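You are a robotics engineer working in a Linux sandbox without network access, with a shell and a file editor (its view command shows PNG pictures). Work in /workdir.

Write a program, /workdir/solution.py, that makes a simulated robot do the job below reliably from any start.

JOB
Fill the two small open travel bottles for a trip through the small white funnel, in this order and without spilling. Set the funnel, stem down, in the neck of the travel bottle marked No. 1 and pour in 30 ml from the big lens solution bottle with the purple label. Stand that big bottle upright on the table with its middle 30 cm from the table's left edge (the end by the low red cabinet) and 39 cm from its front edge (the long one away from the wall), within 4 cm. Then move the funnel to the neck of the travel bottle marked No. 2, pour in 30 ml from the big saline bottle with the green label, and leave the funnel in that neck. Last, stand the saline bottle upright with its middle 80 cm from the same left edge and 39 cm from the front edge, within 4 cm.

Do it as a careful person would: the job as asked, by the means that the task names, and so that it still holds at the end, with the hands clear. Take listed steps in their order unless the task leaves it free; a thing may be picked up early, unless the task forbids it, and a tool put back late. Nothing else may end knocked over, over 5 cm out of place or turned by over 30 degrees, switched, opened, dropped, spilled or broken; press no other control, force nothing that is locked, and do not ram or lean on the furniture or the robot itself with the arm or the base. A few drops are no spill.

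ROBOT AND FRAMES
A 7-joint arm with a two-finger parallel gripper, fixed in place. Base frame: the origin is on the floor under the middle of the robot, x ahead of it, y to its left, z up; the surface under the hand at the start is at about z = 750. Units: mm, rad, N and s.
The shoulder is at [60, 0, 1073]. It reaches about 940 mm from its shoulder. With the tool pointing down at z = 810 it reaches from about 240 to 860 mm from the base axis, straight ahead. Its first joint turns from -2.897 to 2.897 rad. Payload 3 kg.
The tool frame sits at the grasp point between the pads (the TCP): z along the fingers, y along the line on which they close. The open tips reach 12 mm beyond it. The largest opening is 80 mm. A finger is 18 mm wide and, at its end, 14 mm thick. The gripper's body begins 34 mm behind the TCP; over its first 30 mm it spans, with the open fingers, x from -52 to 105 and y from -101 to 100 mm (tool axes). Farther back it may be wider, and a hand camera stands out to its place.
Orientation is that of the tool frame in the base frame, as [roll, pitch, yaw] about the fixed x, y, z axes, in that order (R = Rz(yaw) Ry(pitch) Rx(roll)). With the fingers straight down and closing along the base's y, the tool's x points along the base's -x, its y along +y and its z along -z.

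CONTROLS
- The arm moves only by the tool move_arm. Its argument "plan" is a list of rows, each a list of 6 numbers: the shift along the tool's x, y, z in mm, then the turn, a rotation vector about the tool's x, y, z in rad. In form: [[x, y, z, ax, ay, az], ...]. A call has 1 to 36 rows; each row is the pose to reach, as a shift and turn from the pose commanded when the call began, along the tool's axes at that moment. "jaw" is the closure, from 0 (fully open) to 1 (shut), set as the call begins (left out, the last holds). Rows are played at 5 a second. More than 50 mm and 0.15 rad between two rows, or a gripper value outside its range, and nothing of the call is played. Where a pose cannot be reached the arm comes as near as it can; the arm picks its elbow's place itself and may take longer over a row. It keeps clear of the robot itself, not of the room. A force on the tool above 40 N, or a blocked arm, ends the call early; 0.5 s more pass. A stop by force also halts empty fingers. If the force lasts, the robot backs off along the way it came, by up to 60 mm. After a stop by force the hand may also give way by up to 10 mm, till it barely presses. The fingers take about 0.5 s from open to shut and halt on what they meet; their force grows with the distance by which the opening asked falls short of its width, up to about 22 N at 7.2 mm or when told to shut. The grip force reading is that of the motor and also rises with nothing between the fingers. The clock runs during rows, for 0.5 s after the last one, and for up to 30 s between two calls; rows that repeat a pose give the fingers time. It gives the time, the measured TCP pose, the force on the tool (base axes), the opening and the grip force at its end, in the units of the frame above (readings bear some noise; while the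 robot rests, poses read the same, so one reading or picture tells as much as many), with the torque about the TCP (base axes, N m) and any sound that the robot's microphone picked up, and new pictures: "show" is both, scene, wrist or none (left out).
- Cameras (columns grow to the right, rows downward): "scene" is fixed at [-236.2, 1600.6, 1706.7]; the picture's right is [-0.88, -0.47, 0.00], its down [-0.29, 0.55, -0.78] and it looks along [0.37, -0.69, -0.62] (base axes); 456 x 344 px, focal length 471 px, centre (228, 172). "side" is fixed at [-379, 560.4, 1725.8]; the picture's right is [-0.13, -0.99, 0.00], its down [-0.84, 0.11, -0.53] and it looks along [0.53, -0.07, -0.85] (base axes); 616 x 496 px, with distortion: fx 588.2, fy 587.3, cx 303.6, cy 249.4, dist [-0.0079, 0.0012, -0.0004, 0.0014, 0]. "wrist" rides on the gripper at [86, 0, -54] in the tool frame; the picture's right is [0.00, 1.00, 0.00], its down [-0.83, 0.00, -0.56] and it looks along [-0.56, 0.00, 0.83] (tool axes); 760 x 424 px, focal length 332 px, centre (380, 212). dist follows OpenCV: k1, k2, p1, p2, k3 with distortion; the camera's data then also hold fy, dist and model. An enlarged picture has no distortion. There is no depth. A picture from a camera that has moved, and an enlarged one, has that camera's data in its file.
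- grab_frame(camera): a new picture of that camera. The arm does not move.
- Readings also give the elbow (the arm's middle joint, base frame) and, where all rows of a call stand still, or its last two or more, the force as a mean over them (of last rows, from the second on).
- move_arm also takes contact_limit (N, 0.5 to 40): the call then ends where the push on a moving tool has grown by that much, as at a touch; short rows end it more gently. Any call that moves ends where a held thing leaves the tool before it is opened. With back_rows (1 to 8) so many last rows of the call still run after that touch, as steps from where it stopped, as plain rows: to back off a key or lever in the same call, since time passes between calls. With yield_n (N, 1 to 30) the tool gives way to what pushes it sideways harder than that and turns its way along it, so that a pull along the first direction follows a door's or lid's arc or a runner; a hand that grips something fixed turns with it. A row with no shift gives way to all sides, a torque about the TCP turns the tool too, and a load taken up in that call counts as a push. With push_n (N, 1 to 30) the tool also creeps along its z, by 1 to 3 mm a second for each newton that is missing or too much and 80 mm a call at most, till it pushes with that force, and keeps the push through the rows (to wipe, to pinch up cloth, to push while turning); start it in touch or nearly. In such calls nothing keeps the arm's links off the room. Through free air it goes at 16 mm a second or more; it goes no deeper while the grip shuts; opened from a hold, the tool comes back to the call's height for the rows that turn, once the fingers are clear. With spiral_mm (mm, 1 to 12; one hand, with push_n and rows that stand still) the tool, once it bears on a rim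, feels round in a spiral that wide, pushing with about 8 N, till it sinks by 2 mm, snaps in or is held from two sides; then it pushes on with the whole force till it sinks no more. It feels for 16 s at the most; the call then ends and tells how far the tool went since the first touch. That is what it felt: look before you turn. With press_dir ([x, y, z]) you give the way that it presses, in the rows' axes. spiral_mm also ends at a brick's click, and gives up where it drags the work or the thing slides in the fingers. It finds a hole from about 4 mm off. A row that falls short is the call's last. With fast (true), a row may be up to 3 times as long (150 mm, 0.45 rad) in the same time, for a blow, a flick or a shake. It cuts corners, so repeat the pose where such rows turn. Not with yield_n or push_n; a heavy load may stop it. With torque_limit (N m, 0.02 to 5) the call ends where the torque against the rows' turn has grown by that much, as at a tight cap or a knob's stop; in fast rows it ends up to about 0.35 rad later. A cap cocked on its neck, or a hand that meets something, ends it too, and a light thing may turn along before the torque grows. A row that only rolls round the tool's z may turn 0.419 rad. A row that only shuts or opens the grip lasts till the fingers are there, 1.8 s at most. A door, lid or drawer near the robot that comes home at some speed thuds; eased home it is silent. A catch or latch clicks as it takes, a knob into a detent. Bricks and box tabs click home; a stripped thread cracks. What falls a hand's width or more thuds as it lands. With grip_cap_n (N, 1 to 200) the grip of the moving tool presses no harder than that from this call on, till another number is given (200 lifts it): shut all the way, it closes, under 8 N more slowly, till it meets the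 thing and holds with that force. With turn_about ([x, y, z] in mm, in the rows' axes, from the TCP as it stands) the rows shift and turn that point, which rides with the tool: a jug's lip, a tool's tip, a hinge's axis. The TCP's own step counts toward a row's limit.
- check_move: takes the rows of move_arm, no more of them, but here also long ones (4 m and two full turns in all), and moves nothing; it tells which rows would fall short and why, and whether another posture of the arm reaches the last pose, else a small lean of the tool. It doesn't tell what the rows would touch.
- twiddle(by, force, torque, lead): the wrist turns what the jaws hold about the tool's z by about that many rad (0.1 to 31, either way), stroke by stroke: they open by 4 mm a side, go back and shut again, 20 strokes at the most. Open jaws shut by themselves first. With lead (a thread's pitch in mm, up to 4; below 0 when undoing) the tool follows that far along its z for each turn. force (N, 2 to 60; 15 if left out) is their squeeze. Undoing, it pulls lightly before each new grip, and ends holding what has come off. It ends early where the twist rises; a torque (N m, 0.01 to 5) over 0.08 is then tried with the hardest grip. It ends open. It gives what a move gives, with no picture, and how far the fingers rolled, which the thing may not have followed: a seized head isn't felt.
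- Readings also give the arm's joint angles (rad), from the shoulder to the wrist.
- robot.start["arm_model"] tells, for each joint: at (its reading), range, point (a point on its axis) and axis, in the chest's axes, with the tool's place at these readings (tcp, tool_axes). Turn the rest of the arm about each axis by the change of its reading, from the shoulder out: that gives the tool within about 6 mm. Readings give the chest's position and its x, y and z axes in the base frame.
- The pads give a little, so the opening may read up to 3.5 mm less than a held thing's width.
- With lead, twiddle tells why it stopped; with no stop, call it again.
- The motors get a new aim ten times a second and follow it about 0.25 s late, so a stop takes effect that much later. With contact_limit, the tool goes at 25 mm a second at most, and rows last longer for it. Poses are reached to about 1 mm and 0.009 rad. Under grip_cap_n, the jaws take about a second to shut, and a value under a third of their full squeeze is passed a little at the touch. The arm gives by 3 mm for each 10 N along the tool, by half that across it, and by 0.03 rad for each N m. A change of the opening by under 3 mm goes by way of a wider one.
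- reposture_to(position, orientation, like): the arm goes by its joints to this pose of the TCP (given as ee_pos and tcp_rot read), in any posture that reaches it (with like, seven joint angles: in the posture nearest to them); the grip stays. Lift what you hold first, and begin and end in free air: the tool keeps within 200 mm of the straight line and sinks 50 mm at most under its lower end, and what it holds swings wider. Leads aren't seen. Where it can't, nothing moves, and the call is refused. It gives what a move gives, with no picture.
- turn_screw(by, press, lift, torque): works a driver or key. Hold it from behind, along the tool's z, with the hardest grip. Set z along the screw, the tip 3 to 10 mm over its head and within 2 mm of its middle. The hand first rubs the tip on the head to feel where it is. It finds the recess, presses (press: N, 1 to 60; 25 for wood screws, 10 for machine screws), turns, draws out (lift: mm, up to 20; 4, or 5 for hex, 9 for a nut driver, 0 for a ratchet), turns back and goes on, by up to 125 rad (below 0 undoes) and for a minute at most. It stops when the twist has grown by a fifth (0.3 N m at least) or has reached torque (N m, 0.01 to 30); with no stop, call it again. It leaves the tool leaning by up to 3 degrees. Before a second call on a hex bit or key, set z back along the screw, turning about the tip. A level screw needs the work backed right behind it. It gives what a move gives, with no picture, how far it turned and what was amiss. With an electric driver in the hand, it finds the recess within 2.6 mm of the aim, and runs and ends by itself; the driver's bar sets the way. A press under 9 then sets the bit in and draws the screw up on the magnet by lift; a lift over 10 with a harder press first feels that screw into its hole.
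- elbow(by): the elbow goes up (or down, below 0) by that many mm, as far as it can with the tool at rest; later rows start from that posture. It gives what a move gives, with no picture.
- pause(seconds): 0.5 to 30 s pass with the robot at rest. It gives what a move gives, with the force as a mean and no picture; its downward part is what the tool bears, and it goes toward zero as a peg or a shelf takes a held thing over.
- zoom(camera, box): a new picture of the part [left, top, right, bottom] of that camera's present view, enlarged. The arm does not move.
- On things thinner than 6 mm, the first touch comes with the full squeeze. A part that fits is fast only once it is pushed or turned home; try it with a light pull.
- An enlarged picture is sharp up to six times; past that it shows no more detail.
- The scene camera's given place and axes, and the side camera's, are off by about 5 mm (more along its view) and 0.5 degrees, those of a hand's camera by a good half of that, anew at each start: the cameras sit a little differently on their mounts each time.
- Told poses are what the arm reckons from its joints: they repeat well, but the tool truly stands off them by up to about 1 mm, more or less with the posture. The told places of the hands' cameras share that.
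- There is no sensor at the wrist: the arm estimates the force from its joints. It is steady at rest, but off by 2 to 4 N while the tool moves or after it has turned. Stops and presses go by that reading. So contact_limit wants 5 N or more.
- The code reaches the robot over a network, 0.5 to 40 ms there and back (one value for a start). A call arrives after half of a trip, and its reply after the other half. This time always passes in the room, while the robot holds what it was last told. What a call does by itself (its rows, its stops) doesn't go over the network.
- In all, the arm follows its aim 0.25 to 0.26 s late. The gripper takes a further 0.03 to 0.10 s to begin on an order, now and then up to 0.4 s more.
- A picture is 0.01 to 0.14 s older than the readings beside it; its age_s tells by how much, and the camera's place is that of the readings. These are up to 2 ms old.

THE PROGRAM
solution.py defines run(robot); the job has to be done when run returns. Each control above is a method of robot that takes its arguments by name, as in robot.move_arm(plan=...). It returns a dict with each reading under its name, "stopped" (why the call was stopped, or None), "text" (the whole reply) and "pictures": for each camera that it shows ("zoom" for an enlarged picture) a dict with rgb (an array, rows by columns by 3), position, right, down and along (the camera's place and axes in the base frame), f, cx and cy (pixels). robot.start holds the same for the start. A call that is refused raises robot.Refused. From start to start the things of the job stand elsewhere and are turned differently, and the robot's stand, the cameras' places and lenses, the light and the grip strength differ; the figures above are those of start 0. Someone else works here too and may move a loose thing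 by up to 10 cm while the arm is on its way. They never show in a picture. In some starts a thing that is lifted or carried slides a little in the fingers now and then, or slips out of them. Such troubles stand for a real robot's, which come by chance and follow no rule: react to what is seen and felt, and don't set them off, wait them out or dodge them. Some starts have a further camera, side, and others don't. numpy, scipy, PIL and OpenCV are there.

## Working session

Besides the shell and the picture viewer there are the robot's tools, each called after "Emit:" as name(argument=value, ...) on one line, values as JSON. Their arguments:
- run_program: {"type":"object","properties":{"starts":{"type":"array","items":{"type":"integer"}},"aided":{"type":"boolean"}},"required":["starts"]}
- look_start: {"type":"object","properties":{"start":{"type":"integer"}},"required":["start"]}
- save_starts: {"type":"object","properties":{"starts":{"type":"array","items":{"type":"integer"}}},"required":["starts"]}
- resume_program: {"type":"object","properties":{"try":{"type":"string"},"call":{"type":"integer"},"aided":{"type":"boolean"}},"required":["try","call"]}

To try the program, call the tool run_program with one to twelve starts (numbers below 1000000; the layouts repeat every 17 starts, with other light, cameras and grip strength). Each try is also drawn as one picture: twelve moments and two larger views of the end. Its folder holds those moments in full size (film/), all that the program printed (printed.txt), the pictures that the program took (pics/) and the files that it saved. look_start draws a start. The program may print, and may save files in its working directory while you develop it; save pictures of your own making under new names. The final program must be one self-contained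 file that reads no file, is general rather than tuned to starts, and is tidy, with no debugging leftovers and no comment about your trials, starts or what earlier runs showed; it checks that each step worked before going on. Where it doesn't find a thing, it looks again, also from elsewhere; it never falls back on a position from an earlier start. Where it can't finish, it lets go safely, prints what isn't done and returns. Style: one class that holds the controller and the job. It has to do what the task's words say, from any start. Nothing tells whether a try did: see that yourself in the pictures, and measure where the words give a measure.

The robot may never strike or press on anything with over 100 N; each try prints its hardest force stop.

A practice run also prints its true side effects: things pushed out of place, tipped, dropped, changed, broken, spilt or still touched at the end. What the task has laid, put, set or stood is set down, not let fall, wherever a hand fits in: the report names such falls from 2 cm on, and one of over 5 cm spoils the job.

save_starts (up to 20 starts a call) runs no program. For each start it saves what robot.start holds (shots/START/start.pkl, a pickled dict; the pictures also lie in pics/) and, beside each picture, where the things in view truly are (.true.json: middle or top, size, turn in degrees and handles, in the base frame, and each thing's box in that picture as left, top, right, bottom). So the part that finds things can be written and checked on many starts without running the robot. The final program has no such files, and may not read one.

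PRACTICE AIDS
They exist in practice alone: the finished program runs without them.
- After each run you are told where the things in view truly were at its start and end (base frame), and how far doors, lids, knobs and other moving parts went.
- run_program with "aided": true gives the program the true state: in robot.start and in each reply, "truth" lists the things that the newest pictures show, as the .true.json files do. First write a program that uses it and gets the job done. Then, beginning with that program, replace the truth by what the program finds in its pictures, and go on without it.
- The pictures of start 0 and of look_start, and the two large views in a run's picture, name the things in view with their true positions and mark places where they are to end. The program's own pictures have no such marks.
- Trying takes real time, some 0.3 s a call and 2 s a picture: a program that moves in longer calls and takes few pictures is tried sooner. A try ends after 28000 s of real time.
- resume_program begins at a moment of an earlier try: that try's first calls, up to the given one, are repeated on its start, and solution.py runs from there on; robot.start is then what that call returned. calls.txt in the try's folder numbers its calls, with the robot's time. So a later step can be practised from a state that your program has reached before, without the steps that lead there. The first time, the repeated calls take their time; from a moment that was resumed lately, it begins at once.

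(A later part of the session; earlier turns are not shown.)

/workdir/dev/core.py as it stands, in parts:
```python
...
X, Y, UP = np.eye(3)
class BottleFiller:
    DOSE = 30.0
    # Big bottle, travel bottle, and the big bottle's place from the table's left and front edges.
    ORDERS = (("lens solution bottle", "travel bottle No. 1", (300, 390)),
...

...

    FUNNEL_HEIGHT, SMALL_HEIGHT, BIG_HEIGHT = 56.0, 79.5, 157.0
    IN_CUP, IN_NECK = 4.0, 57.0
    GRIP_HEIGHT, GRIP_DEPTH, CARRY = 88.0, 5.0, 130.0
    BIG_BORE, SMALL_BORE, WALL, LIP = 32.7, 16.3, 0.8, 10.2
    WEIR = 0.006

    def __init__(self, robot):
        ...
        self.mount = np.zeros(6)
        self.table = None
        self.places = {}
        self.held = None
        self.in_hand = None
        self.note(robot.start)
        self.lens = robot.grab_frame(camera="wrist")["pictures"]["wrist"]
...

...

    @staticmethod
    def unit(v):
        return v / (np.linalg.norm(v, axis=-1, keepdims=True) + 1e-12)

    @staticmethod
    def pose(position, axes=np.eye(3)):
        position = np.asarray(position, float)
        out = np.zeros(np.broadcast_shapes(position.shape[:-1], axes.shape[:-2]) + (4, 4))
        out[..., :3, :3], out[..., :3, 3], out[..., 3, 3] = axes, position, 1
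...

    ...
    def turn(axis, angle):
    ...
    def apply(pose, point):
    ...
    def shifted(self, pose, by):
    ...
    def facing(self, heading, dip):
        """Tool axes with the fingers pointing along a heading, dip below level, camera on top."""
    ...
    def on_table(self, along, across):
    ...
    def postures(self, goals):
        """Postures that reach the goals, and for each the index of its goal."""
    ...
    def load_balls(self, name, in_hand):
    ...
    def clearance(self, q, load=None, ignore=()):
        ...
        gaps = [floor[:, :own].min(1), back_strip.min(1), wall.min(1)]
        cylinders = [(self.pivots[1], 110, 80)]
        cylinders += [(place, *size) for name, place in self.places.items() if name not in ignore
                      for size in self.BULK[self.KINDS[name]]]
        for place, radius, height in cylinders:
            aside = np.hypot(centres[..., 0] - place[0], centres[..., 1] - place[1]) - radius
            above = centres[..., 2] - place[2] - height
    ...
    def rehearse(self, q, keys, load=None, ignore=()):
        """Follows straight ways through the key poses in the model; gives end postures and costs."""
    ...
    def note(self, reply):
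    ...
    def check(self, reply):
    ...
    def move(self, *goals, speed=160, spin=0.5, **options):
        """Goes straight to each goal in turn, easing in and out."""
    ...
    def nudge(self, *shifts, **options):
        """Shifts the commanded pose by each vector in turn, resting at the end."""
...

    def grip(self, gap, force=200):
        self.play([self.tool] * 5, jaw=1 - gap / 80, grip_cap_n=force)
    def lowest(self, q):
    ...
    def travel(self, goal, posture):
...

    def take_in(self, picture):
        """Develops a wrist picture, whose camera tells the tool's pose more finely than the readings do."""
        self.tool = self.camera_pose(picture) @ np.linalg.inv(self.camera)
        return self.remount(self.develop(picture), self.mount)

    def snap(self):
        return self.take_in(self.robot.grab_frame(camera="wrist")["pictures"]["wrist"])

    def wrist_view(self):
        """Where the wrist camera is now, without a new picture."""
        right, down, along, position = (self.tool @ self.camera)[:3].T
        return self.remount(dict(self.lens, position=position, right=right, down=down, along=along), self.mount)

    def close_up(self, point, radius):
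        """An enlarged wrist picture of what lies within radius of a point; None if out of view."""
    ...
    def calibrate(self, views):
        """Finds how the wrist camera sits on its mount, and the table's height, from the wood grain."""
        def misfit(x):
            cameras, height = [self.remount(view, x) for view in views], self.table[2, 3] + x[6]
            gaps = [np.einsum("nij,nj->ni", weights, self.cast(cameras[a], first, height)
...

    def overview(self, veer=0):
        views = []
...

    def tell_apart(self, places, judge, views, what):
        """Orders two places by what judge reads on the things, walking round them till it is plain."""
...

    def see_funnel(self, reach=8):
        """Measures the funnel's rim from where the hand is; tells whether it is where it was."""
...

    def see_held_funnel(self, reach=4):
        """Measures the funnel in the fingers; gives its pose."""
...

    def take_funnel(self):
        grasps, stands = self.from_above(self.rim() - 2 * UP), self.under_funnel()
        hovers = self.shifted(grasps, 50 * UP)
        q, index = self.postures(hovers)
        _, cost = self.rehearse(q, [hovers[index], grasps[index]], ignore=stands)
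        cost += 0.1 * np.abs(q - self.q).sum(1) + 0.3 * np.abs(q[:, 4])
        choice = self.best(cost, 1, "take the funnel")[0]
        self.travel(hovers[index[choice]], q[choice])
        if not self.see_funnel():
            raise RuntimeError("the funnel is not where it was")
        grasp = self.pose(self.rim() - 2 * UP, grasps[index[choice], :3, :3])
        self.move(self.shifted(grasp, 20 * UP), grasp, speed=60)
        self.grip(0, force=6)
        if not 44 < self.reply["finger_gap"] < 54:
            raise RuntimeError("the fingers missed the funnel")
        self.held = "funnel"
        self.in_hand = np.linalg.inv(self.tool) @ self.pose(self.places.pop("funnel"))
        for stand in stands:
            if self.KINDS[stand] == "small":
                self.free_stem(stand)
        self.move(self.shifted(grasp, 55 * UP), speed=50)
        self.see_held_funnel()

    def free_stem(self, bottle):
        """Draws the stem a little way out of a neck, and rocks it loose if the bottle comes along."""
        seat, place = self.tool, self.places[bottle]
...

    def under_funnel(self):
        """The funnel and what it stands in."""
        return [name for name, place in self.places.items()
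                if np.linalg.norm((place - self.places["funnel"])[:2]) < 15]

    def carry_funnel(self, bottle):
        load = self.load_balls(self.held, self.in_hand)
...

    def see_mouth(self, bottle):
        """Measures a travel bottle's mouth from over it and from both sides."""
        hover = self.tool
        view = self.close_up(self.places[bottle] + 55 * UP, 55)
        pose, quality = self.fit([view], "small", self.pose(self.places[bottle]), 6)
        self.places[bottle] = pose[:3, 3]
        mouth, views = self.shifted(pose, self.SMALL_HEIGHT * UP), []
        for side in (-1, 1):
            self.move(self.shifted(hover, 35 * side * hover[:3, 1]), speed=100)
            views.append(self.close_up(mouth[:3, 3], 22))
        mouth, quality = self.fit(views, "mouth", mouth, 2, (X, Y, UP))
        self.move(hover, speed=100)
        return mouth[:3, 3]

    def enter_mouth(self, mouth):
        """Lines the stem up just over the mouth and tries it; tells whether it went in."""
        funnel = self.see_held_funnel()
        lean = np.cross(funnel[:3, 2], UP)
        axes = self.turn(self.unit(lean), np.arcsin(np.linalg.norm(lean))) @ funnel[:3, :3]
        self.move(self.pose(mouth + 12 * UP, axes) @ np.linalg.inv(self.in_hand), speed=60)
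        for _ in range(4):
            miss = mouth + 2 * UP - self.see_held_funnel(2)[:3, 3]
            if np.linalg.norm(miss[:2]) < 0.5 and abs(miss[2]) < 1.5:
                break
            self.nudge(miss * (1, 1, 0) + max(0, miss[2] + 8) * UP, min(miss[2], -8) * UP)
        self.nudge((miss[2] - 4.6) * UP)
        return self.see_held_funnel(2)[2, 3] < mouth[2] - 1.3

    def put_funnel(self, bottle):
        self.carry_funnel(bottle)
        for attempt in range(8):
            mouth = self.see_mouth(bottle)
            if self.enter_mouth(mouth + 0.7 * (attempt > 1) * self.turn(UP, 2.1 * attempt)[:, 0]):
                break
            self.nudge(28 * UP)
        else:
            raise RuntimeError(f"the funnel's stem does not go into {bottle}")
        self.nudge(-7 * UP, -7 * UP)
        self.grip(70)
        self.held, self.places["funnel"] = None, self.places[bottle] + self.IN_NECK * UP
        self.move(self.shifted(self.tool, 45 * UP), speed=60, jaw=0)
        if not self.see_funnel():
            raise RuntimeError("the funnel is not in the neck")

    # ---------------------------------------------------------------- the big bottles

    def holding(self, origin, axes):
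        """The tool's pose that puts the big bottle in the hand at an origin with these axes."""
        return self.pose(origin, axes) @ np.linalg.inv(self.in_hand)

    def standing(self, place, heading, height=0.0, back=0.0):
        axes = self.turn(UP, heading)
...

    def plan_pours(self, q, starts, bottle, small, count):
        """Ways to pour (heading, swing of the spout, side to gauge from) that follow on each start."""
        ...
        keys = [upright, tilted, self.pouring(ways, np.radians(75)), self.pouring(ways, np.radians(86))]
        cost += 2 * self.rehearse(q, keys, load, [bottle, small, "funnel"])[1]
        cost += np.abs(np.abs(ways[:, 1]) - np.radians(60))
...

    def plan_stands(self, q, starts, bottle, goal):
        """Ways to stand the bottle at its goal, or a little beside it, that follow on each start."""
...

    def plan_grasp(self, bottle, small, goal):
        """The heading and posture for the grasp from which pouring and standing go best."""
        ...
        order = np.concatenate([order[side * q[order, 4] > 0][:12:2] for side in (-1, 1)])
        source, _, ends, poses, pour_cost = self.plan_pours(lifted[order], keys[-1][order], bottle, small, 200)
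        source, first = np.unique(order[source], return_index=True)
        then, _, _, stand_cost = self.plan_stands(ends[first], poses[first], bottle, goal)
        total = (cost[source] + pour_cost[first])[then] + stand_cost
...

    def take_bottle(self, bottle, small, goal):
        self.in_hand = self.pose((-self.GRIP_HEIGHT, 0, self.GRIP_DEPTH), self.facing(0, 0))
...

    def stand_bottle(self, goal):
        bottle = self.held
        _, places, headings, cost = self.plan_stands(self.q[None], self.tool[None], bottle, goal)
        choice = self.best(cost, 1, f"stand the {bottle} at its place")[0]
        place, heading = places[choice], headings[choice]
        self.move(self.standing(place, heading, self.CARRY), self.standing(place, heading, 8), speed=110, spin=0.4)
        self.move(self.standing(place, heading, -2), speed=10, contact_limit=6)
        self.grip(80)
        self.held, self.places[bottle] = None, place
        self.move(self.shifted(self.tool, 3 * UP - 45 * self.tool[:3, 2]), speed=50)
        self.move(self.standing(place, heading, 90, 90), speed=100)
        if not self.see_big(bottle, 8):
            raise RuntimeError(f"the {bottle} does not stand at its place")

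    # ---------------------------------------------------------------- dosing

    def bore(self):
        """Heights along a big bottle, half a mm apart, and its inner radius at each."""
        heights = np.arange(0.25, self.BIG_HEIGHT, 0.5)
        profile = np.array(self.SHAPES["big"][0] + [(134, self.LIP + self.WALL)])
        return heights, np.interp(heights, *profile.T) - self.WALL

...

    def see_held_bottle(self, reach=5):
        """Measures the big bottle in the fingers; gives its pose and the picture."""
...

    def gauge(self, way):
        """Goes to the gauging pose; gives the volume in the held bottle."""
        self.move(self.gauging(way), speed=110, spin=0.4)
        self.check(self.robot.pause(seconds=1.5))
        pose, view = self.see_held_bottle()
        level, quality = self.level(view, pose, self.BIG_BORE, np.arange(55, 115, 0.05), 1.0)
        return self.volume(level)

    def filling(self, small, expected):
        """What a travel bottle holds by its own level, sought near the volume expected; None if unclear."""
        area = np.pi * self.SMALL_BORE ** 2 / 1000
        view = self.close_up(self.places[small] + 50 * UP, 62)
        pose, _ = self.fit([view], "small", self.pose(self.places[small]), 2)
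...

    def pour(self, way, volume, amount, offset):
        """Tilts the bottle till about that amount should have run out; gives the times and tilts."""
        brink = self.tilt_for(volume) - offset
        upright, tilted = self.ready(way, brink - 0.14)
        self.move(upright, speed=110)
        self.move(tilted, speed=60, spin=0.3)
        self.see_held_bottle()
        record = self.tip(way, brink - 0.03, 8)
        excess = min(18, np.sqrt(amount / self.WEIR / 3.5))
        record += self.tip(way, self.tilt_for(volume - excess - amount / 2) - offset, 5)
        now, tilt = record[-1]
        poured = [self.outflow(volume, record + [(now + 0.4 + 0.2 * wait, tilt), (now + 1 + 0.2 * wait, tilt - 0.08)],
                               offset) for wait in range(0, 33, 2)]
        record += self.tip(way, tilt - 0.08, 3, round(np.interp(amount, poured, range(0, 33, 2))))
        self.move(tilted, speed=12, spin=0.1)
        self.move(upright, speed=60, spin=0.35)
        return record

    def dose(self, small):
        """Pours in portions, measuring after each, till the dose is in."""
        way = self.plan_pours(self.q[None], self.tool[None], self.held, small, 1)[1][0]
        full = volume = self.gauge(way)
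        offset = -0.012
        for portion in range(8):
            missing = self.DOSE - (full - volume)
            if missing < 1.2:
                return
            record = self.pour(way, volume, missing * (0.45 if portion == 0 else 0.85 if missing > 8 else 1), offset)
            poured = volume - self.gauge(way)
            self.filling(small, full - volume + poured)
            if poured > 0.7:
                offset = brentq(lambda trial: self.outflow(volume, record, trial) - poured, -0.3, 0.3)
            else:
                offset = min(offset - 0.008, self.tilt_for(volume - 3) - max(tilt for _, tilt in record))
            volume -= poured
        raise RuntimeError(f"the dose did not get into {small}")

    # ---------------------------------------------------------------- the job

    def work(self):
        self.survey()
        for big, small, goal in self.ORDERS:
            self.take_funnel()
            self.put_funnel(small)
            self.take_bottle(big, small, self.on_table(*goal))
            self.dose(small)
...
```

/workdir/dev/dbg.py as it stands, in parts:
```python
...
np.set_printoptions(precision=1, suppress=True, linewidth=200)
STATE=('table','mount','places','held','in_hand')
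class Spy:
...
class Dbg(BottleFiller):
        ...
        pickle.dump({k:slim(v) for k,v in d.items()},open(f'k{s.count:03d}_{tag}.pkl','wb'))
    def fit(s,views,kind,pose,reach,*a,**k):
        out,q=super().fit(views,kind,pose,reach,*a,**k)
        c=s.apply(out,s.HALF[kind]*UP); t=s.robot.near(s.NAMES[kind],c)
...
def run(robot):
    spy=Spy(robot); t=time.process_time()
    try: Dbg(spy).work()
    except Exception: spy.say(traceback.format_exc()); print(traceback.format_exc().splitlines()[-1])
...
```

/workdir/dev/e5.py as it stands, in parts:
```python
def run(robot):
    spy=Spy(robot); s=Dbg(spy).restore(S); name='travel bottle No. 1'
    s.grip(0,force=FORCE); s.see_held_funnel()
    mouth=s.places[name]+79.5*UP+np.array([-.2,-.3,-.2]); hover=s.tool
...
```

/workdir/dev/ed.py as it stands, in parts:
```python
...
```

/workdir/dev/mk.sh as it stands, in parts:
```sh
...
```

```bash
cd /workdir/dev; ./py <<'E'
from kp import *
runs=['014_start0']+['015_start%d'%s for s in (2,3,5,11,13)]
ims=[]; T=np.arange(-130,131,3.); G=np.stack(np.broadcast_arrays(T,T[:,None],0),-1)
for run in runs:
    seen=set()
    for f in files(run,'fit_big'):
        d=pickle.load(open(f,'rb'))
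        if not d['held']: continue
        key=(d['held'],d['after'][2,2]<.7)
        if key in seen: continue
        seen.add(key); d=load(f); v=d['view']; p=d['places']['funnel']
        sc=B.presence([v],'funnel',p+G); b=G.reshape(-1,3)[sc.argmax()]
        o,q=B.fit([v],'funnel',B.pose(p),6)
        print(run,key[0][:4],key[1],'pres %.2f'%sc.max(),b[:2],'2nd %.2f'%sc[np.linalg.norm(G,axis=-1)>20].max(),'fit %.2f'%q,o[:2,3]-p[:2])
        if len(ims)<12 and run in('015_start3','015_start5','015_start13'): ims.append(draw(v,'funnel',o))
show(ims,3,520)
E
```

```text
015_start2 lens False pres 0.59 [-1. -1.] 2nd 0.32 fit 0.75 [-0.37  0.8 ]
015_start2 lens True pres 0.54 [-1.  2.] 2nd 0.26 fit 0.98 [ 0.77 -0.65]
015_start2 sali False pres 0.56 [-4. -1.] 2nd 0.19 fit 0.62 [-0.68 -0.08]
015_start2 sali True pres 0.55 [ 2. -1.] 2nd 0.25 fit 0.93 [-1.01 -0.27]
015_start3 lens False pres 0.62 [ 2. -1.] 2nd 0.22 fit 0.78 [ 1.52 -0.39]
015_start3 lens True pres 0.52 [ 2. -1.] 2nd 0.26 fit 0.84 [ 1.45 -0.17]
015_start5 lens False pres 0.62 [-1. -4.] 2nd 0.32 fit 0.79 [ 0.79 -2.17]
015_start5 lens True pres 0.52 [-1. -1.] 2nd 0.35 fit 0.79 [ 0.53 -1.39]
015_start5 sali False pres 0.59 [-1.  2.] 2nd 0.30 fit 0.63 [0.89 0.94]
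015_start5 sali True pres 0.51 [ 2. -1.] 2nd 0.30 fit 0.82 [0.58 0.76]
015_start11 lens False pres 0.61 [ 2. -1.] 2nd 0.19 fit 0.78 [ 0.89 -0.17]
015_start11 lens True pres 0.51 [-1.  2.] 2nd 0.23 fit 0.81 [1.23 0.33]
015_start11 sali False pres 0.59 [-1. -1.] 2nd 0.33 fit 0.68 [ 1.06 -0.  ]
015_start11 sali True pres 0.57 [ 2. -1.] 2nd 0.28 fit 0.90 [ 0.19 -0.59]
015_start13 lens False pres 0.61 [-1. -4.] 2nd 0.30 fit 0.79 [ 0.3  -0.86]
015_start13 lens True pres 0.55 [-1.  2.] 2nd 0.31 fit 0.97 [ 0.43 -0.39]
015_start13 sali False pres 0.58 [-1. -1.] 2nd 0.20 fit 0.64 [ 0.76 -1.98]
015_start13 sali True pres 0.55 [-1. -1.] 2nd 0.27 fit 0.90 [ 0.72 -1.06]
```

View /tmp/t.png

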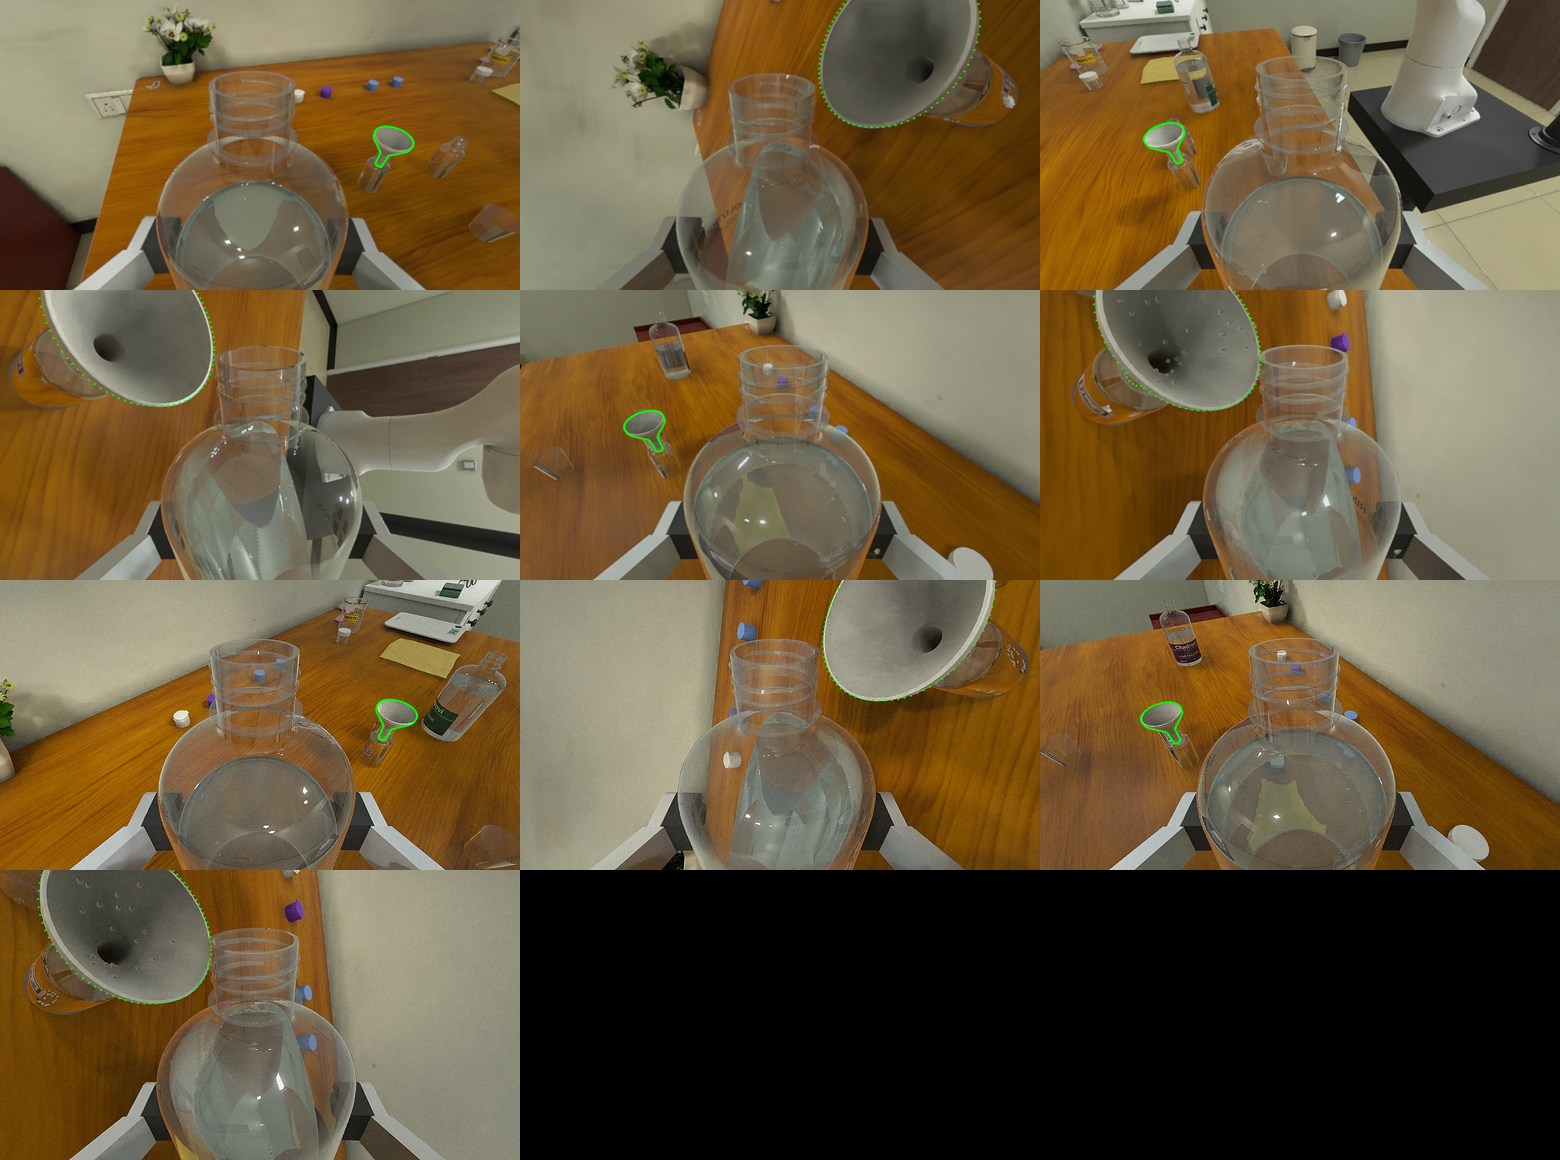

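```bash
cd /workdir/dev; cp core.py core_v1.py; ./py <<'E'
from ed import *
rep('''    WEIR = 0.006
''','''    # The flow in ml/s for each squared ml over the lip, and the further tilt that it needs to start.
    WEIR, CLING = 0.016, 0.021
''')
rep('''    DOSE = 30.0
''','''    DOSE, DOSE_SLACK, PLACE_SLACK, ROUNDS = 30.0, 0.9, 30.0, 14
''')
rep('''        self.table = None
        self.places = {}
        self.held = None
        self.in_hand = None
''','''        self.table, self.edges_seen = None, False
        self.places, self.full = {}, {}
        self.filled = {small: 0.0 for _, small, _ in self.ORDERS}
        self.held = self.in_hand = self.taken_from = None
        self.setbacks, self.chance = 0, np.random.default_rng(0)
''')
sub('best','''
    def best(self, cost, count, what):
        """The cheapest choices that work; after repeated setbacks, chance brings in other ones."""
        order = np.argsort(cost + 0.8 * (self.setbacks > 1) * self.chance.random(len(cost)))[:count]
        order = order[cost[order] < 100]
        if not len(order):
            raise RuntimeError(f"there is no free way to {what}")
        return order
''')
sub('close_up','''
    def in_view(self, point):
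        pixel = self.project(self.wrist_view(), point)
        return ((pixel > 10) & (pixel + 10 < self.lens["rgb"].shape[1::-1])).all()

    def close_up(self, point, radius):
        """An enlarged wrist picture of what lies within radius of a point."""
        if not self.in_view(point):
            raise RuntimeError("a thing is out of the camera's view")
        view = self.wrist_view()
        centre, half = self.project(view, point), radius * view["f"] / ((point - view["position"]) @ view["along"])
        box = np.r_[np.maximum(centre - half, 0), np.minimum(centre + half, view["rgb"].shape[1::-1])]
        return self.take_in(self.robot.zoom(camera="wrist", box=box.astype(int).tolist())["pictures"]["zoom"])
''')
rep('def overview(self, veer=0):','def overview(self, veer):')
sub('tell_apart','''
    def tell_apart(self, kind, places, views):
        """Puts two like bottles in order: by one that has stayed put, else by reading them from round about."""
        names = [name for name in self.KINDS if self.KINDS[name] == kind]
        for order in (places, places[::-1]):
            if any(np.linalg.norm(self.places.get(name, np.inf) - place) < 15 for name, place in zip(names, order)):
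                return dict(zip(names, order))
        judge = self.purple_over_green if kind == "big" else self.one_over_two
        evidence = sum(judge(view, places[0]) - judge(view, places[1]) for view in views)
        for count, degrees in enumerate((90, 170, 10, 240, 310, 130, 50, 205, 340, 275, 190, 110)):
            if abs(evidence) > 0.4:
                break
            target = places[(count + self.setbacks) % 2] + 40 * UP
            if self.aim(target, self.heading(degrees + 15 * self.setbacks), np.radians(50), 300):
                for sign, place in zip((1, -1), places):
                    if np.linalg.norm(place - self.tool[:3, 3]) < 420 and self.in_view(place + 40 * UP):
                        evidence += sign * judge(self.close_up(place + 40 * UP, 48), place)
        if abs(evidence) < 0.15:
            raise RuntimeError(f"{' and '.join(names)} could not be told apart")
        return dict(zip(names, places[::1 if evidence > 0 else -1]))
''')
sub('survey','''
    def find_things(self, views):
        """Finds all bottles and the funnel in the views; tells whether none is missing."""
        grid = self.on_table(np.arange(80, 1200, 4), np.arange(20, 560, 4)[:, None])
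        big, small, others = self.search(views, "big", grid, 2), [], {}
        avoid = [(place, 48) for place in big]
        if self.held is None:
            seats = np.array([grid + height * UP for height in (self.IN_CUP, self.IN_NECK)])
            for funnel in self.search(views, "funnel", seats, 1, avoid):
                others["funnel"], stand = funnel, np.r_[funnel[:2], self.table[2, 3]]
                avoid.append((stand, 35))
                if funnel[2] - stand[2] > self.IN_NECK / 2:
                    small.append(self.fit(views, "small", self.pose(stand), 3)[0][:3, 3])
                else:
                    others["cup"] = stand
        small += self.search(views, "small", grid, 2 - len(small), avoid)
        if len(big + small) < 4 or not (others or self.held):
            return False
        self.places.update(others)
        self.strangers = [(place, "big") for place in big] + [(place, "small") for place in small]
        self.places.update(self.tell_apart("big", big, views))
        self.places.update(self.tell_apart("small", small, []))
        self.strangers = []
        return True

    def survey(self):
        """Finds the table and the things on it, from more and more sides till nothing is missing."""
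        fixed, views = [self.develop(picture) for picture in self.robot.start["pictures"].values()], []
        for veer in (0, 35, -35):
            if not self.edges_seen:
                self.find_table(fixed + views)
            views += self.overview(veer)
            if not self.edges_seen:
                self.fit_edges(views)
                views = self.calibrate(views)
                self.edges_seen = self.fit_edges(views)
            if self.edges_seen and self.find_things(views):
                return
        raise RuntimeError("not all things were found standing on the table")

    def confirm(self, name, view, slack=4.5):
        """Measures a standing bottle, which has to be where it was."""
        pose, quality = self.fit([view], self.KINDS[name], self.pose(self.places[name]), slack + 2)
        if quality < 0.3 or np.linalg.norm(pose[:3, 3] - self.places[name]) > slack:
            raise RuntimeError(f"the {name} is not where it was")
        self.places[name] = pose[:3, 3]

    def see_held(self):
        """Measures what the fingers hold, which may have slid or swung; gives its pose and the picture."""
        kind, fits = self.KINDS[self.held], []
        view = self.snap() if kind == "big" else self.close_up(self.apply(self.tool @ self.in_hand, 22 * UP), 48)
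        x, y, z = self.tool[:3, :3].T
        for swing in (0, 0.1, -0.1, 0.25, -0.25):
            pose = self.tool @ self.pose(np.zeros(3), self.turn(Y, swing)) @ self.in_hand
            fits.append(self.fit([view], kind, pose, 9 if swing else 6, (x, z, y), (y, np.cross(y, pose[:3, 2])),
                                 110 if kind == "big" else 50))
            if fits[-1][1] > 0.7:
                break
        pose, quality = max(fits, key=lambda entry: entry[1])
        if quality < 0.4:
            raise RuntimeError(f"the {self.held} is not seen in the fingers")
        self.in_hand = np.linalg.inv(self.tool) @ pose
        return pose, view
''')
rep('''        self.places, self.full = {}, {}
''','''        self.places, self.strangers, self.full = {}, [], {}
''')
rep('''        cylinders = [(self.pivots[1], 110, 80)]
        cylinders += [(place, *size) for name, place in self.places.items() if name not in ignore
                      for size in self.BULK[self.KINDS[name]]]
''','''        things = [(place, self.KINDS[name]) for name, place in self.places.items() if name not in ignore]
        cylinders = [(place, *size) for place, kind in things + self.strangers for size in self.BULK[kind]]
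''')
rep('''        for place, radius, height in cylinders:
''','''        for place, radius, height in cylinders + [(self.pivots[1], 110, 80)]:
''')
rep('''        def misfit(x):
            cameras, height = [self.remount(view, x) for view in views], self.table[2, 3] + x[6]''','''        def misfit(x):
            cameras, height = [self.remount(view, x) for view in views], self.table[2, 3] + x[6]''')
sub('remount','''
    @staticmethod
    def remount(view, mount):
        """The view with its camera shifted and turned from the place that the robot told."""
        told = view["told"]
        right, down, along = (told[:3, :3] @ Rotation.from_rotvec(mount[3:6]).as_matrix()).T
        return dict(view, position=told[:3, 3] + told[:3, :3] @ mount[:3], right=right, down=down, along=along)
''')
sub('take_in','''
    def take_in(self, picture):
        """Develops a wrist picture, whose camera tells the tool's pose more finely than the readings do."""
        told = self.camera_pose(picture)
        self.tool = told @ np.linalg.inv(self.camera)
        return self.remount(dict(self.develop(picture), told=told), self.mount)
''')
sub('wrist_view','''
    def wrist_view(self):
        """Where the wrist camera is now, without a new picture."""
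        return self.remount(dict(self.lens, told=self.tool @ self.camera), self.mount)
''')
sub('see_funnel','''
    def see_funnel(self, slack=6):
        """Measures the funnel's rim from close by; it has to be upright and where it was."""
        view = self.close_up(self.rim() - 10 * UP, 50)
        pose, quality = self.fit([view], "funnel", self.pose(self.places["funnel"]), slack + 2,
                                 (X, Y, UP), (X, Y), self.FUNNEL_HEIGHT)
        shift = self.apply(pose, self.FUNNEL_HEIGHT * UP) - self.rim()
        if quality < 0.55 or np.linalg.norm(shift) > slack:
            raise RuntimeError("the funnel is not where it should be")
        self.places["funnel"] = self.places["funnel"] + shift

    def follow_funnel(self, view):
        """Seeks the funnel round its place and moves it there with its bottle; gives how far that is."""
        ticks = np.arange(-135, 136, 3)
        grid = self.places["funnel"] + np.stack(np.broadcast_arrays(ticks, ticks[:, None], 0), -1)
        found = self.search([view], "funnel", grid, 1)
        pose, quality = self.fit([view], "funnel", self.pose(found[0]), 2) if found else (None, 0)
        if quality < 0.5:
            raise RuntimeError("the funnel is not to be seen in the bottle's neck")
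        shift = pose[:3, 3] - self.places["funnel"]
        for name in self.under_funnel():
            self.places[name] = self.places[name] + shift
        return np.linalg.norm(shift)
''')
sub('see_held_funnel','')
sub('take_funnel','''
    def take_funnel(self):
        grasps, stands = self.from_above(self.rim() - self.RIM_DEPTH * UP), self.under_funnel()
        hovers = self.shifted(grasps, 50 * UP)
        q, index = self.postures(hovers)
        _, cost = self.rehearse(q, [hovers[index], grasps[index]], ignore=stands)
        cost += 0.1 * np.abs(q - self.q).sum(1) + 0.3 * np.abs(q[:, 4])
        choice = self.best(cost, 1, "take the funnel")[0]
        self.travel(hovers[index[choice]], q[choice])
        for height in (22, 0):
            self.see_funnel()
            grasp = self.pose(self.rim() - self.RIM_DEPTH * UP, grasps[index[choice], :3, :3])
            self.move(self.shifted(grasp, height * UP), speed=60)
        self.grip(0, force=6)
        if not 44 < self.reply["finger_gap"] < 54:
            raise RuntimeError("the fingers missed the funnel")
        self.grip(0)
        self.held, self.taken_from = "funnel", self.places.pop("funnel")
        self.in_hand = np.linalg.inv(self.tool) @ self.pose(self.taken_from)
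        for stand in stands:
            if self.KINDS[stand] == "small":
                self.free_stem(stand)
        self.move(self.shifted(grasp, 60 * UP), speed=50)
        self.see_held()
''')
rep("    IN_CUP, IN_NECK = 4.0, 57.0\n","    IN_CUP, IN_NECK, RIM_DEPTH = 4.0, 57.0, 4.0\n")
sub('under_funnel','''
    def under_funnel(self):
        """The funnel and what it stands in."""
        funnel = self.places.get("funnel", np.inf)
        return [name for name, place in self.places.items() if np.linalg.norm((place - funnel)[:2]) < 15]
''')
sub('see_mouth','''
    def see_mouth(self, bottle):
        """Measures a travel bottle's mouth and the stem in the fingers, from over it and from both sides."""
        hover, views, grips = self.tool, [], []
        self.confirm(bottle, self.close_up(self.places[bottle] + 55 * UP, 55))
        mouth = self.places[bottle] + self.SMALL_HEIGHT * UP
        for side in (-1, 1, 0):
            self.move(self.shifted(hover, 35 * side * hover[:3, 1]), speed=100)
            if side:
                views.append(self.close_up(mouth, 22))
            self.see_held()
            grips.append(self.in_hand)
        tips = np.array(grips)[:, :3, 3]
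        if np.linalg.norm(tips[-1] - np.median(tips, 0)) < 2:
            self.in_hand = grips[np.linalg.norm(tips - np.median(tips, 0), axis=1).argmin()]
        mouth, quality = self.fit(views, "mouth", self.pose(mouth), 2, (X, Y, UP))
        if quality < 0.5:
            raise RuntimeError(f"the mouth of {bottle} is not seen")
        return mouth[:3, 3]

    def stem_tip(self):
        """Where the stem's tip is now; None if the funnel has slid in the fingers."""
        grip = self.in_hand
        seen = self.see_held()[0][:3, 3]
        self.in_hand = grip
        tip = (self.tool @ grip)[:3, 3]
        return tip if np.linalg.norm(seen - tip) < 2.5 else None
''')
sub('enter_mouth','''
    def enter_mouth(self, mouth):
        """Lines the stem up just over the mouth and tries it; tells whether it went in."""
        funnel = self.tool @ self.in_hand
        lean = np.cross(funnel[:3, 2], UP)
        axes = self.turn(self.unit(lean), np.arcsin(np.linalg.norm(lean))) @ funnel[:3, :3]
        self.move(self.pose(mouth + 12 * UP, axes) @ np.linalg.inv(self.in_hand), speed=60)
        for count in range(5):
            tip = self.stem_tip()
            if tip is None:
                return False
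            miss = mouth + 3 * UP - tip
            if count == 4 or (np.linalg.norm(miss[:2]) < 0.5 and abs(miss[2]) < 1.5):
                break
            self.nudge(miss * (1, 1, 0) + max(0, miss[2] + 8) * UP, min(miss[2], -8) * UP)
        for step, depth in ((miss[2] - 7, 2.3), (-4, 5.5), (-8, 13)):
            self.nudge(step * UP)
            if (self.tool @ self.in_hand)[2, 3] > mouth[2] - depth:
                return False
        return True
''')
sub('put_funnel','''
    def put_funnel(self, bottle):
        self.carry_funnel(bottle)
        hover = self.tool
        for attempt in range(9):
            probe = 0.6 * np.sqrt(max(0, attempt - 1)) * self.turn(UP, 2.4 * attempt)[:, 0]
            if self.enter_mouth(self.see_mouth(bottle) + probe):
                break
            self.move(self.pose(np.r_[self.tool[:2, 3], hover[2, 3]], self.tool[:3, :3]), speed=50)
        else:
            raise RuntimeError(f"the funnel's stem does not go into {bottle}")
        funnel, _ = self.see_held()
        self.confirm(bottle, self.close_up(self.places[bottle] + 45 * UP, 55))
        if np.linalg.norm((funnel[:3, 3] - self.places[bottle])[:2]) > 6:
            raise RuntimeError(f"the funnel's stem is beside {bottle}")
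        self.release_funnel(self.places[bottle] + self.IN_NECK * UP)
        self.see_funnel()

    def release_funnel(self, seat):
        self.grip(70)
        self.held, self.places["funnel"] = None, seat
        self.move(self.shifted(self.tool, 45 * UP), speed=60, jaw=0)
''')
rep('''    def plan_pours(self, q, starts, bottle, small, count):''','''    def plan_pours(self, q, starts, bottle, count):''')
rep('''load, [bottle, small, "funnel"])[1]''','''load, [bottle] + self.under_funnel())[1]''')
rep('''def plan_grasp(self, bottle, small, goal):''','''def plan_grasp(self, bottle, goal):''')
rep('''keys[-1][order], bottle, small, 200)''','''keys[-1][order], bottle, 200)''')
sub('plan_stands','''
    def plan_stands(self, q, starts, bottle, goal, refuge):
        """Ways that follow on each start to stand the bottle at its goal, a little beside it, or at a refuge."""
        spots = np.r_[[goal], goal + 16 * self.turn(UP, np.arange(4) * np.pi / 2)[..., 0], [refuge]]
        source, heading, spot = np.array(list(np.ndindex(len(q), 30, len(spots)))).T
        heading = heading * np.pi / 15
        keep = (starts[source, :2, 2] * np.c_[np.cos(heading), np.sin(heading)]).sum(1) > -0.45
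        source, heading, spot = source[keep], heading[keep], spot[keep]
        places = spots[spot]
        down = self.standing(places, heading)
        keys = [starts[source], self.lifted(down), down, self.standing(places, heading, 0, 45),
                self.standing(places, heading, 90, 90)]
        q, cost = self.rehearse(q[source], keys[:3], self.load_balls(bottle, self.in_hand), [bottle])
        cost += self.rehearse(q, keys[2:], None, [bottle])[1] + np.array([0, 0.7, 0.7, 0.7, 0.7, 40])[spot]
        return source, places, heading, cost
''')
rep('''self.plan_stands(ends[first], poses[first], bottle, goal)''','''self.plan_stands(ends[first], poses[first], bottle, goal, place)''')
sub('see_big','')
sub('take_bottle','''
    def take_bottle(self, bottle, goal):
        self.in_hand = self.pose((-self.GRIP_HEIGHT, 0, self.GRIP_DEPTH), self.facing(0, 0))
        heading, posture = self.plan_grasp(bottle, goal)
        self.travel(self.standing(self.places[bottle], heading, 80, 100), posture)
        self.confirm(bottle, self.snap())
        for back in (48, 0):
            self.move(self.standing(self.places[bottle], heading, 0, back), speed=70)
            self.confirm(bottle, self.snap())
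        self.grip(0)
        if not 60 < self.reply["finger_gap"] < 70:
            raise RuntimeError(f"the fingers missed the {bottle}")
        self.held, self.taken_from = bottle, self.places.pop(bottle)
        self.in_hand = np.linalg.inv(self.tool) @ self.pose(self.taken_from, self.turn(UP, heading))
        self.in_hand[1, 3] = 0
        self.move(self.lifted(self.tool), speed=70)
        self.see_held()
''')
sub('stand_bottle','''
    def stand_bottle(self, goal):
        bottle = self.held
        _, places, headings, cost = self.plan_stands(self.q[None], self.tool[None], bottle, goal, self.taken_from)
        choice = self.best(cost, 1, f"stand the {bottle} at its place")[0]
        place, heading = places[choice], headings[choice]
        for height in (self.CARRY, 16):
            self.move(self.standing(place, heading, height), speed=110, spin=0.4)
            self.see_held()
        for _ in range(3):
            self.move(self.standing(place, heading, -2), speed=10, contact_limit=6)
            if self.see_held()[0][2, 3] < place[2] + 2.5:
                break
        else:
            raise RuntimeError(f"the {bottle} does not come down on the table")
        self.grip(80)
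        self.held, self.places[bottle] = None, place
        self.move(self.shifted(self.tool, 3 * UP - 45 * self.tool[:3, 2]), speed=50)
        self.move(self.standing(place, heading, 90, 90), speed=100)
        self.confirm(bottle, self.snap(), 8)
''')
sub('see_held_bottle','')
sub('gauge','''
    def gauge(self, way):
        """Goes to the gauging pose; gives the volume in the held bottle and how far the funnel has moved."""
        self.move(self.gauging(way), speed=110, spin=0.4)
        for _ in range(3):
            self.check(self.robot.pause(seconds=1.5))
            pose, view = self.see_held()
            level, quality = self.level(view, pose, self.BIG_BORE, np.arange(55, 115, 0.05), 1.0)
            if quality > 0.45:
                return self.volume(level), self.follow_funnel(view)
        raise RuntimeError(f"the level in the {self.held} is not seen")
''')
sub('filling','''
    def filling(self, small, given):
        """What a travel bottle holds: the mean of what was given and its own level, where that is plain."""
        area = np.pi * self.SMALL_BORE ** 2 / 1000
        view = self.close_up(self.places[small] + 50 * UP, 62)
        pose, _ = self.fit([view], "small", self.pose(self.places[small]), 3)
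        levels = 1 + given / area + np.arange(-4, 4, 0.1)
        level, quality = self.level(view, pose, self.SMALL_BORE, levels, np.pi)
        return (given + (level - 1) * area) / 2 if quality > 0.4 and given > 18 else given
''')
sub('pour','''
    def pour(self, way, volume, amount, offset):
        """Tilts the bottle till about that amount should have run out; gives the times and tilts."""
        brink = self.tilt_for(volume) - offset
        upright, tilted = self.ready(way, brink - 0.14)
        self.move(upright, speed=110)
        try:
            self.move(tilted, speed=60, spin=0.3)
            if self.follow_funnel(self.see_held()[1]) > 8:
                raise RuntimeError("the funnel has moved")
            record = self.tip(way, brink - 0.03, 8)
            excess = min(14, np.sqrt(amount / self.WEIR / 1.6))
            record += self.tip(way, self.tilt_for(volume - excess - amount / 2) - offset, 5)
            now, tilt = record[-1]
            waits = np.r_[0:8, 8:33:4]
            poured = [self.outflow(volume, record + [(end, tilt), (end + 0.6, tilt - 0.08)], offset)
                      for end in now + 0.35 + 0.2 * waits]
            record += self.tip(way, tilt - 0.08, 3, round(np.interp(amount, poured, waits)))
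        finally:
            self.move(self.ready(way, brink - 0.14)[1], speed=12, spin=0.1)
            self.move(self.ready(way, brink - 0.14)[0], speed=60, spin=0.35)
        return record
''')
sub('dose','''
    def dose(self, small):
        """Pours in ever smaller portions, measuring after each, till the dose is in."""
        way, record, offset = None, None, -self.CLING
        for _ in range(14):
            if way is None:
                way = self.plan_pours(self.q[None], self.tool[None], self.held, 1)[1][0]
            volume, moved = self.gauge(way)
            self.filled[small] = self.filling(small, self.full.setdefault(self.held, volume) - volume)
            if not self.lacks(small):
                return
            if record:
                offset = self.learn(offset, before, record, before - volume)
            if abs(self.in_hand[0, 3] + self.GRIP_HEIGHT) > 14 or self.in_hand[0, 2] < 0.985:
                raise RuntimeError(f"the {self.held} has slid too far in the fingers")
            if moved > 8:
                way = record = None
                continue
            before, record = volume, self.pour(way, volume, 0.55 * (self.DOSE - self.filled[small]) + 0.7, offset)
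        raise RuntimeError(f"the dose does not get into {small}")

    def learn(self, offset, volume, record, poured):
        """Moves the offset of the tilt toward the one that explains what a pour gave."""
        trials = offset + np.linspace(-0.015, 0.015, 16)
        gives = [self.outflow(volume, record, trial) for trial in trials]
        return (offset + np.interp(max(poured, 0.05), gives, trials)) / 2
''')
sub('work','''
    def lacks(self, small):
        return self.filled[small] < self.DOSE - self.DOSE_SLACK

    def astray(self, big, spot):
        return big not in self.places or np.linalg.norm(self.places[big] - self.on_table(*spot)) > self.PLACE_SLACK

    def undone(self):
        left = []
        for big, small, spot in self.ORDERS:
            if self.lacks(small):
                left.append(f"{small} has {self.filled[small]:.0f} of its {self.DOSE:.0f} ml")
            if self.astray(big, spot):
                left.append(f"the {big} is not at its place")
        if small not in self.under_funnel():
            left.append(f"the funnel is not in {small}")
        return left

    def serve(self, big, small, spot):
        """Does what is left of one order."""
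        if (self.lacks(small) or small == self.ORDERS[-1][1]) and small not in self.under_funnel():
            if self.held is None:
                self.take_funnel()
            self.put_funnel(small)
        if self.held is None and (self.lacks(small) or self.astray(big, spot)):
            self.take_bottle(big, self.on_table(*spot))
            if self.lacks(small):
                self.dose(small)
            self.stand_bottle(self.on_table(*spot))

    def recover(self):
        """Stands a held bottle down, or opens the empty fingers, and raises the hand over all things."""
        self.note(self.robot.pause(seconds=1.0))
        if self.reply["finger_gap"] < 40:
            self.held = None
        for big, _, spot in self.ORDERS:
            if self.held == big:
                self.stand_bottle(self.on_table(*spot))
        if self.held is None:
            self.grip(80)
        rise = self.BIG_HEIGHT + 40 - self.lowest(self.q[None])[0]
        if rise > 0:
            self.move(self.shifted(self.tool, rise * UP), speed=70)

    def work(self):
        for _ in range(self.ROUNDS):
            try:
                if self.table is not None:
                    self.recover()
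                self.survey()
                if not self.undone():
                    return
                for order in self.ORDERS:
                    self.serve(*order)
                    if self.lacks(order[1]):
                        break
            except Exception as trouble:
                self.setback(trouble)
        print("Not done:", "; ".join(self.undone()))

    def setback(self, trouble):
        self.setbacks += 1
        print("Setback:", trouble)
''')
# debug side
D='/workdir/dev/dbg.py'
rep("STATE=('table','mount','places','held','in_hand')","STATE=('table','mount','places','held','in_hand','edges_seen','full','filled','taken_from')",D)
rep('''    def grip(s''','''    def setback(s,t):
        s.robot.say('SETBACK',traceback.format_exc(limit=-3)); super().setback(t)
    def find_things(s,views):
        if s.places: s.keep('over',views=views)
        r=super().find_things(views); s.robot.say('FOUND',r,{k[:4]+k[-1]:s.apply(np.linalg.inv(s.table),v).round().tolist() for k,v in s.places.items()}); return r
    def filling(s,small,given):
        r=super().filling(small,given); s.robot.say('FILL %.1f given %.1f'%(r,given)); return r
    def grip(s''',D)
rep("try: Dbg(spy).work()","s=Dbg(spy)\n    try: s.work(); print('filled',np.array(list(s.filled.values())))",D)
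rep("def fit(s,views,kind,pose,reach,*a,**k):\n","def fit(s,views,kind,pose,reach,*a,**k):\n",D)
E
./mk.sh d; python -m pyflakes core.py 2>/dev/null; grep -n "see_held_\|see_big" core.py
```

```text
(no output)
```

```bash
cd /workdir/dev; wc -l core.py core_v1.py; grep -n "    def " core.py | awk '{print $3}' | cut -d'(' -f1 | tr '\n' ' '; echo; python -c "import core"; tail -5 dbg.py; diff <(cat core.py dbg.py) ../solution.py && echo same; ls ../runs | tail -3
```

```text
  1205 core.py
  1060 core_v1.py
  2265 total
__init__ unit pose turn turn_vector apply shifted between span facing on_table kinematics reach postures balls load_balls clearance strain rehearse best note check play move nudge grip lowest travel reposture project cast lookup remount develop camera_pose take_in snap wrist_view in_view close_up aim heading wood_share find_table fit_edges grain_matches calibrate misfit overview presence search outline edge_strength fit strength purple_over_green wall sketch one_over_two tell_apart find_things survey confirm see_held from_above rim see_funnel follow_funnel take_funnel free_stem under_funnel carry_funnel see_mouth stem_tip enter_mouth put_funnel release_funnel holding standing gauging pouring ready lifted plan_pours plan_stands plan_grasp take_bottle stand_bottle bore volume capacity tilt_for outflow level gauge filling tip lean pour dose learn lacks astray undone serve recover work setback 
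    spy=Spy(robot); t=time.process_time()
    s=Dbg(spy)
    try: s.work(); print('filled',np.array(list(s.filled.values())))
    except Exception: spy.say(traceback.format_exc()); print(traceback.format_exc().splitlines()[-1])
    spy.say('end cpu %.0f'%(time.process_time()-t))
same
015_start3
015_start5
016_start1
```

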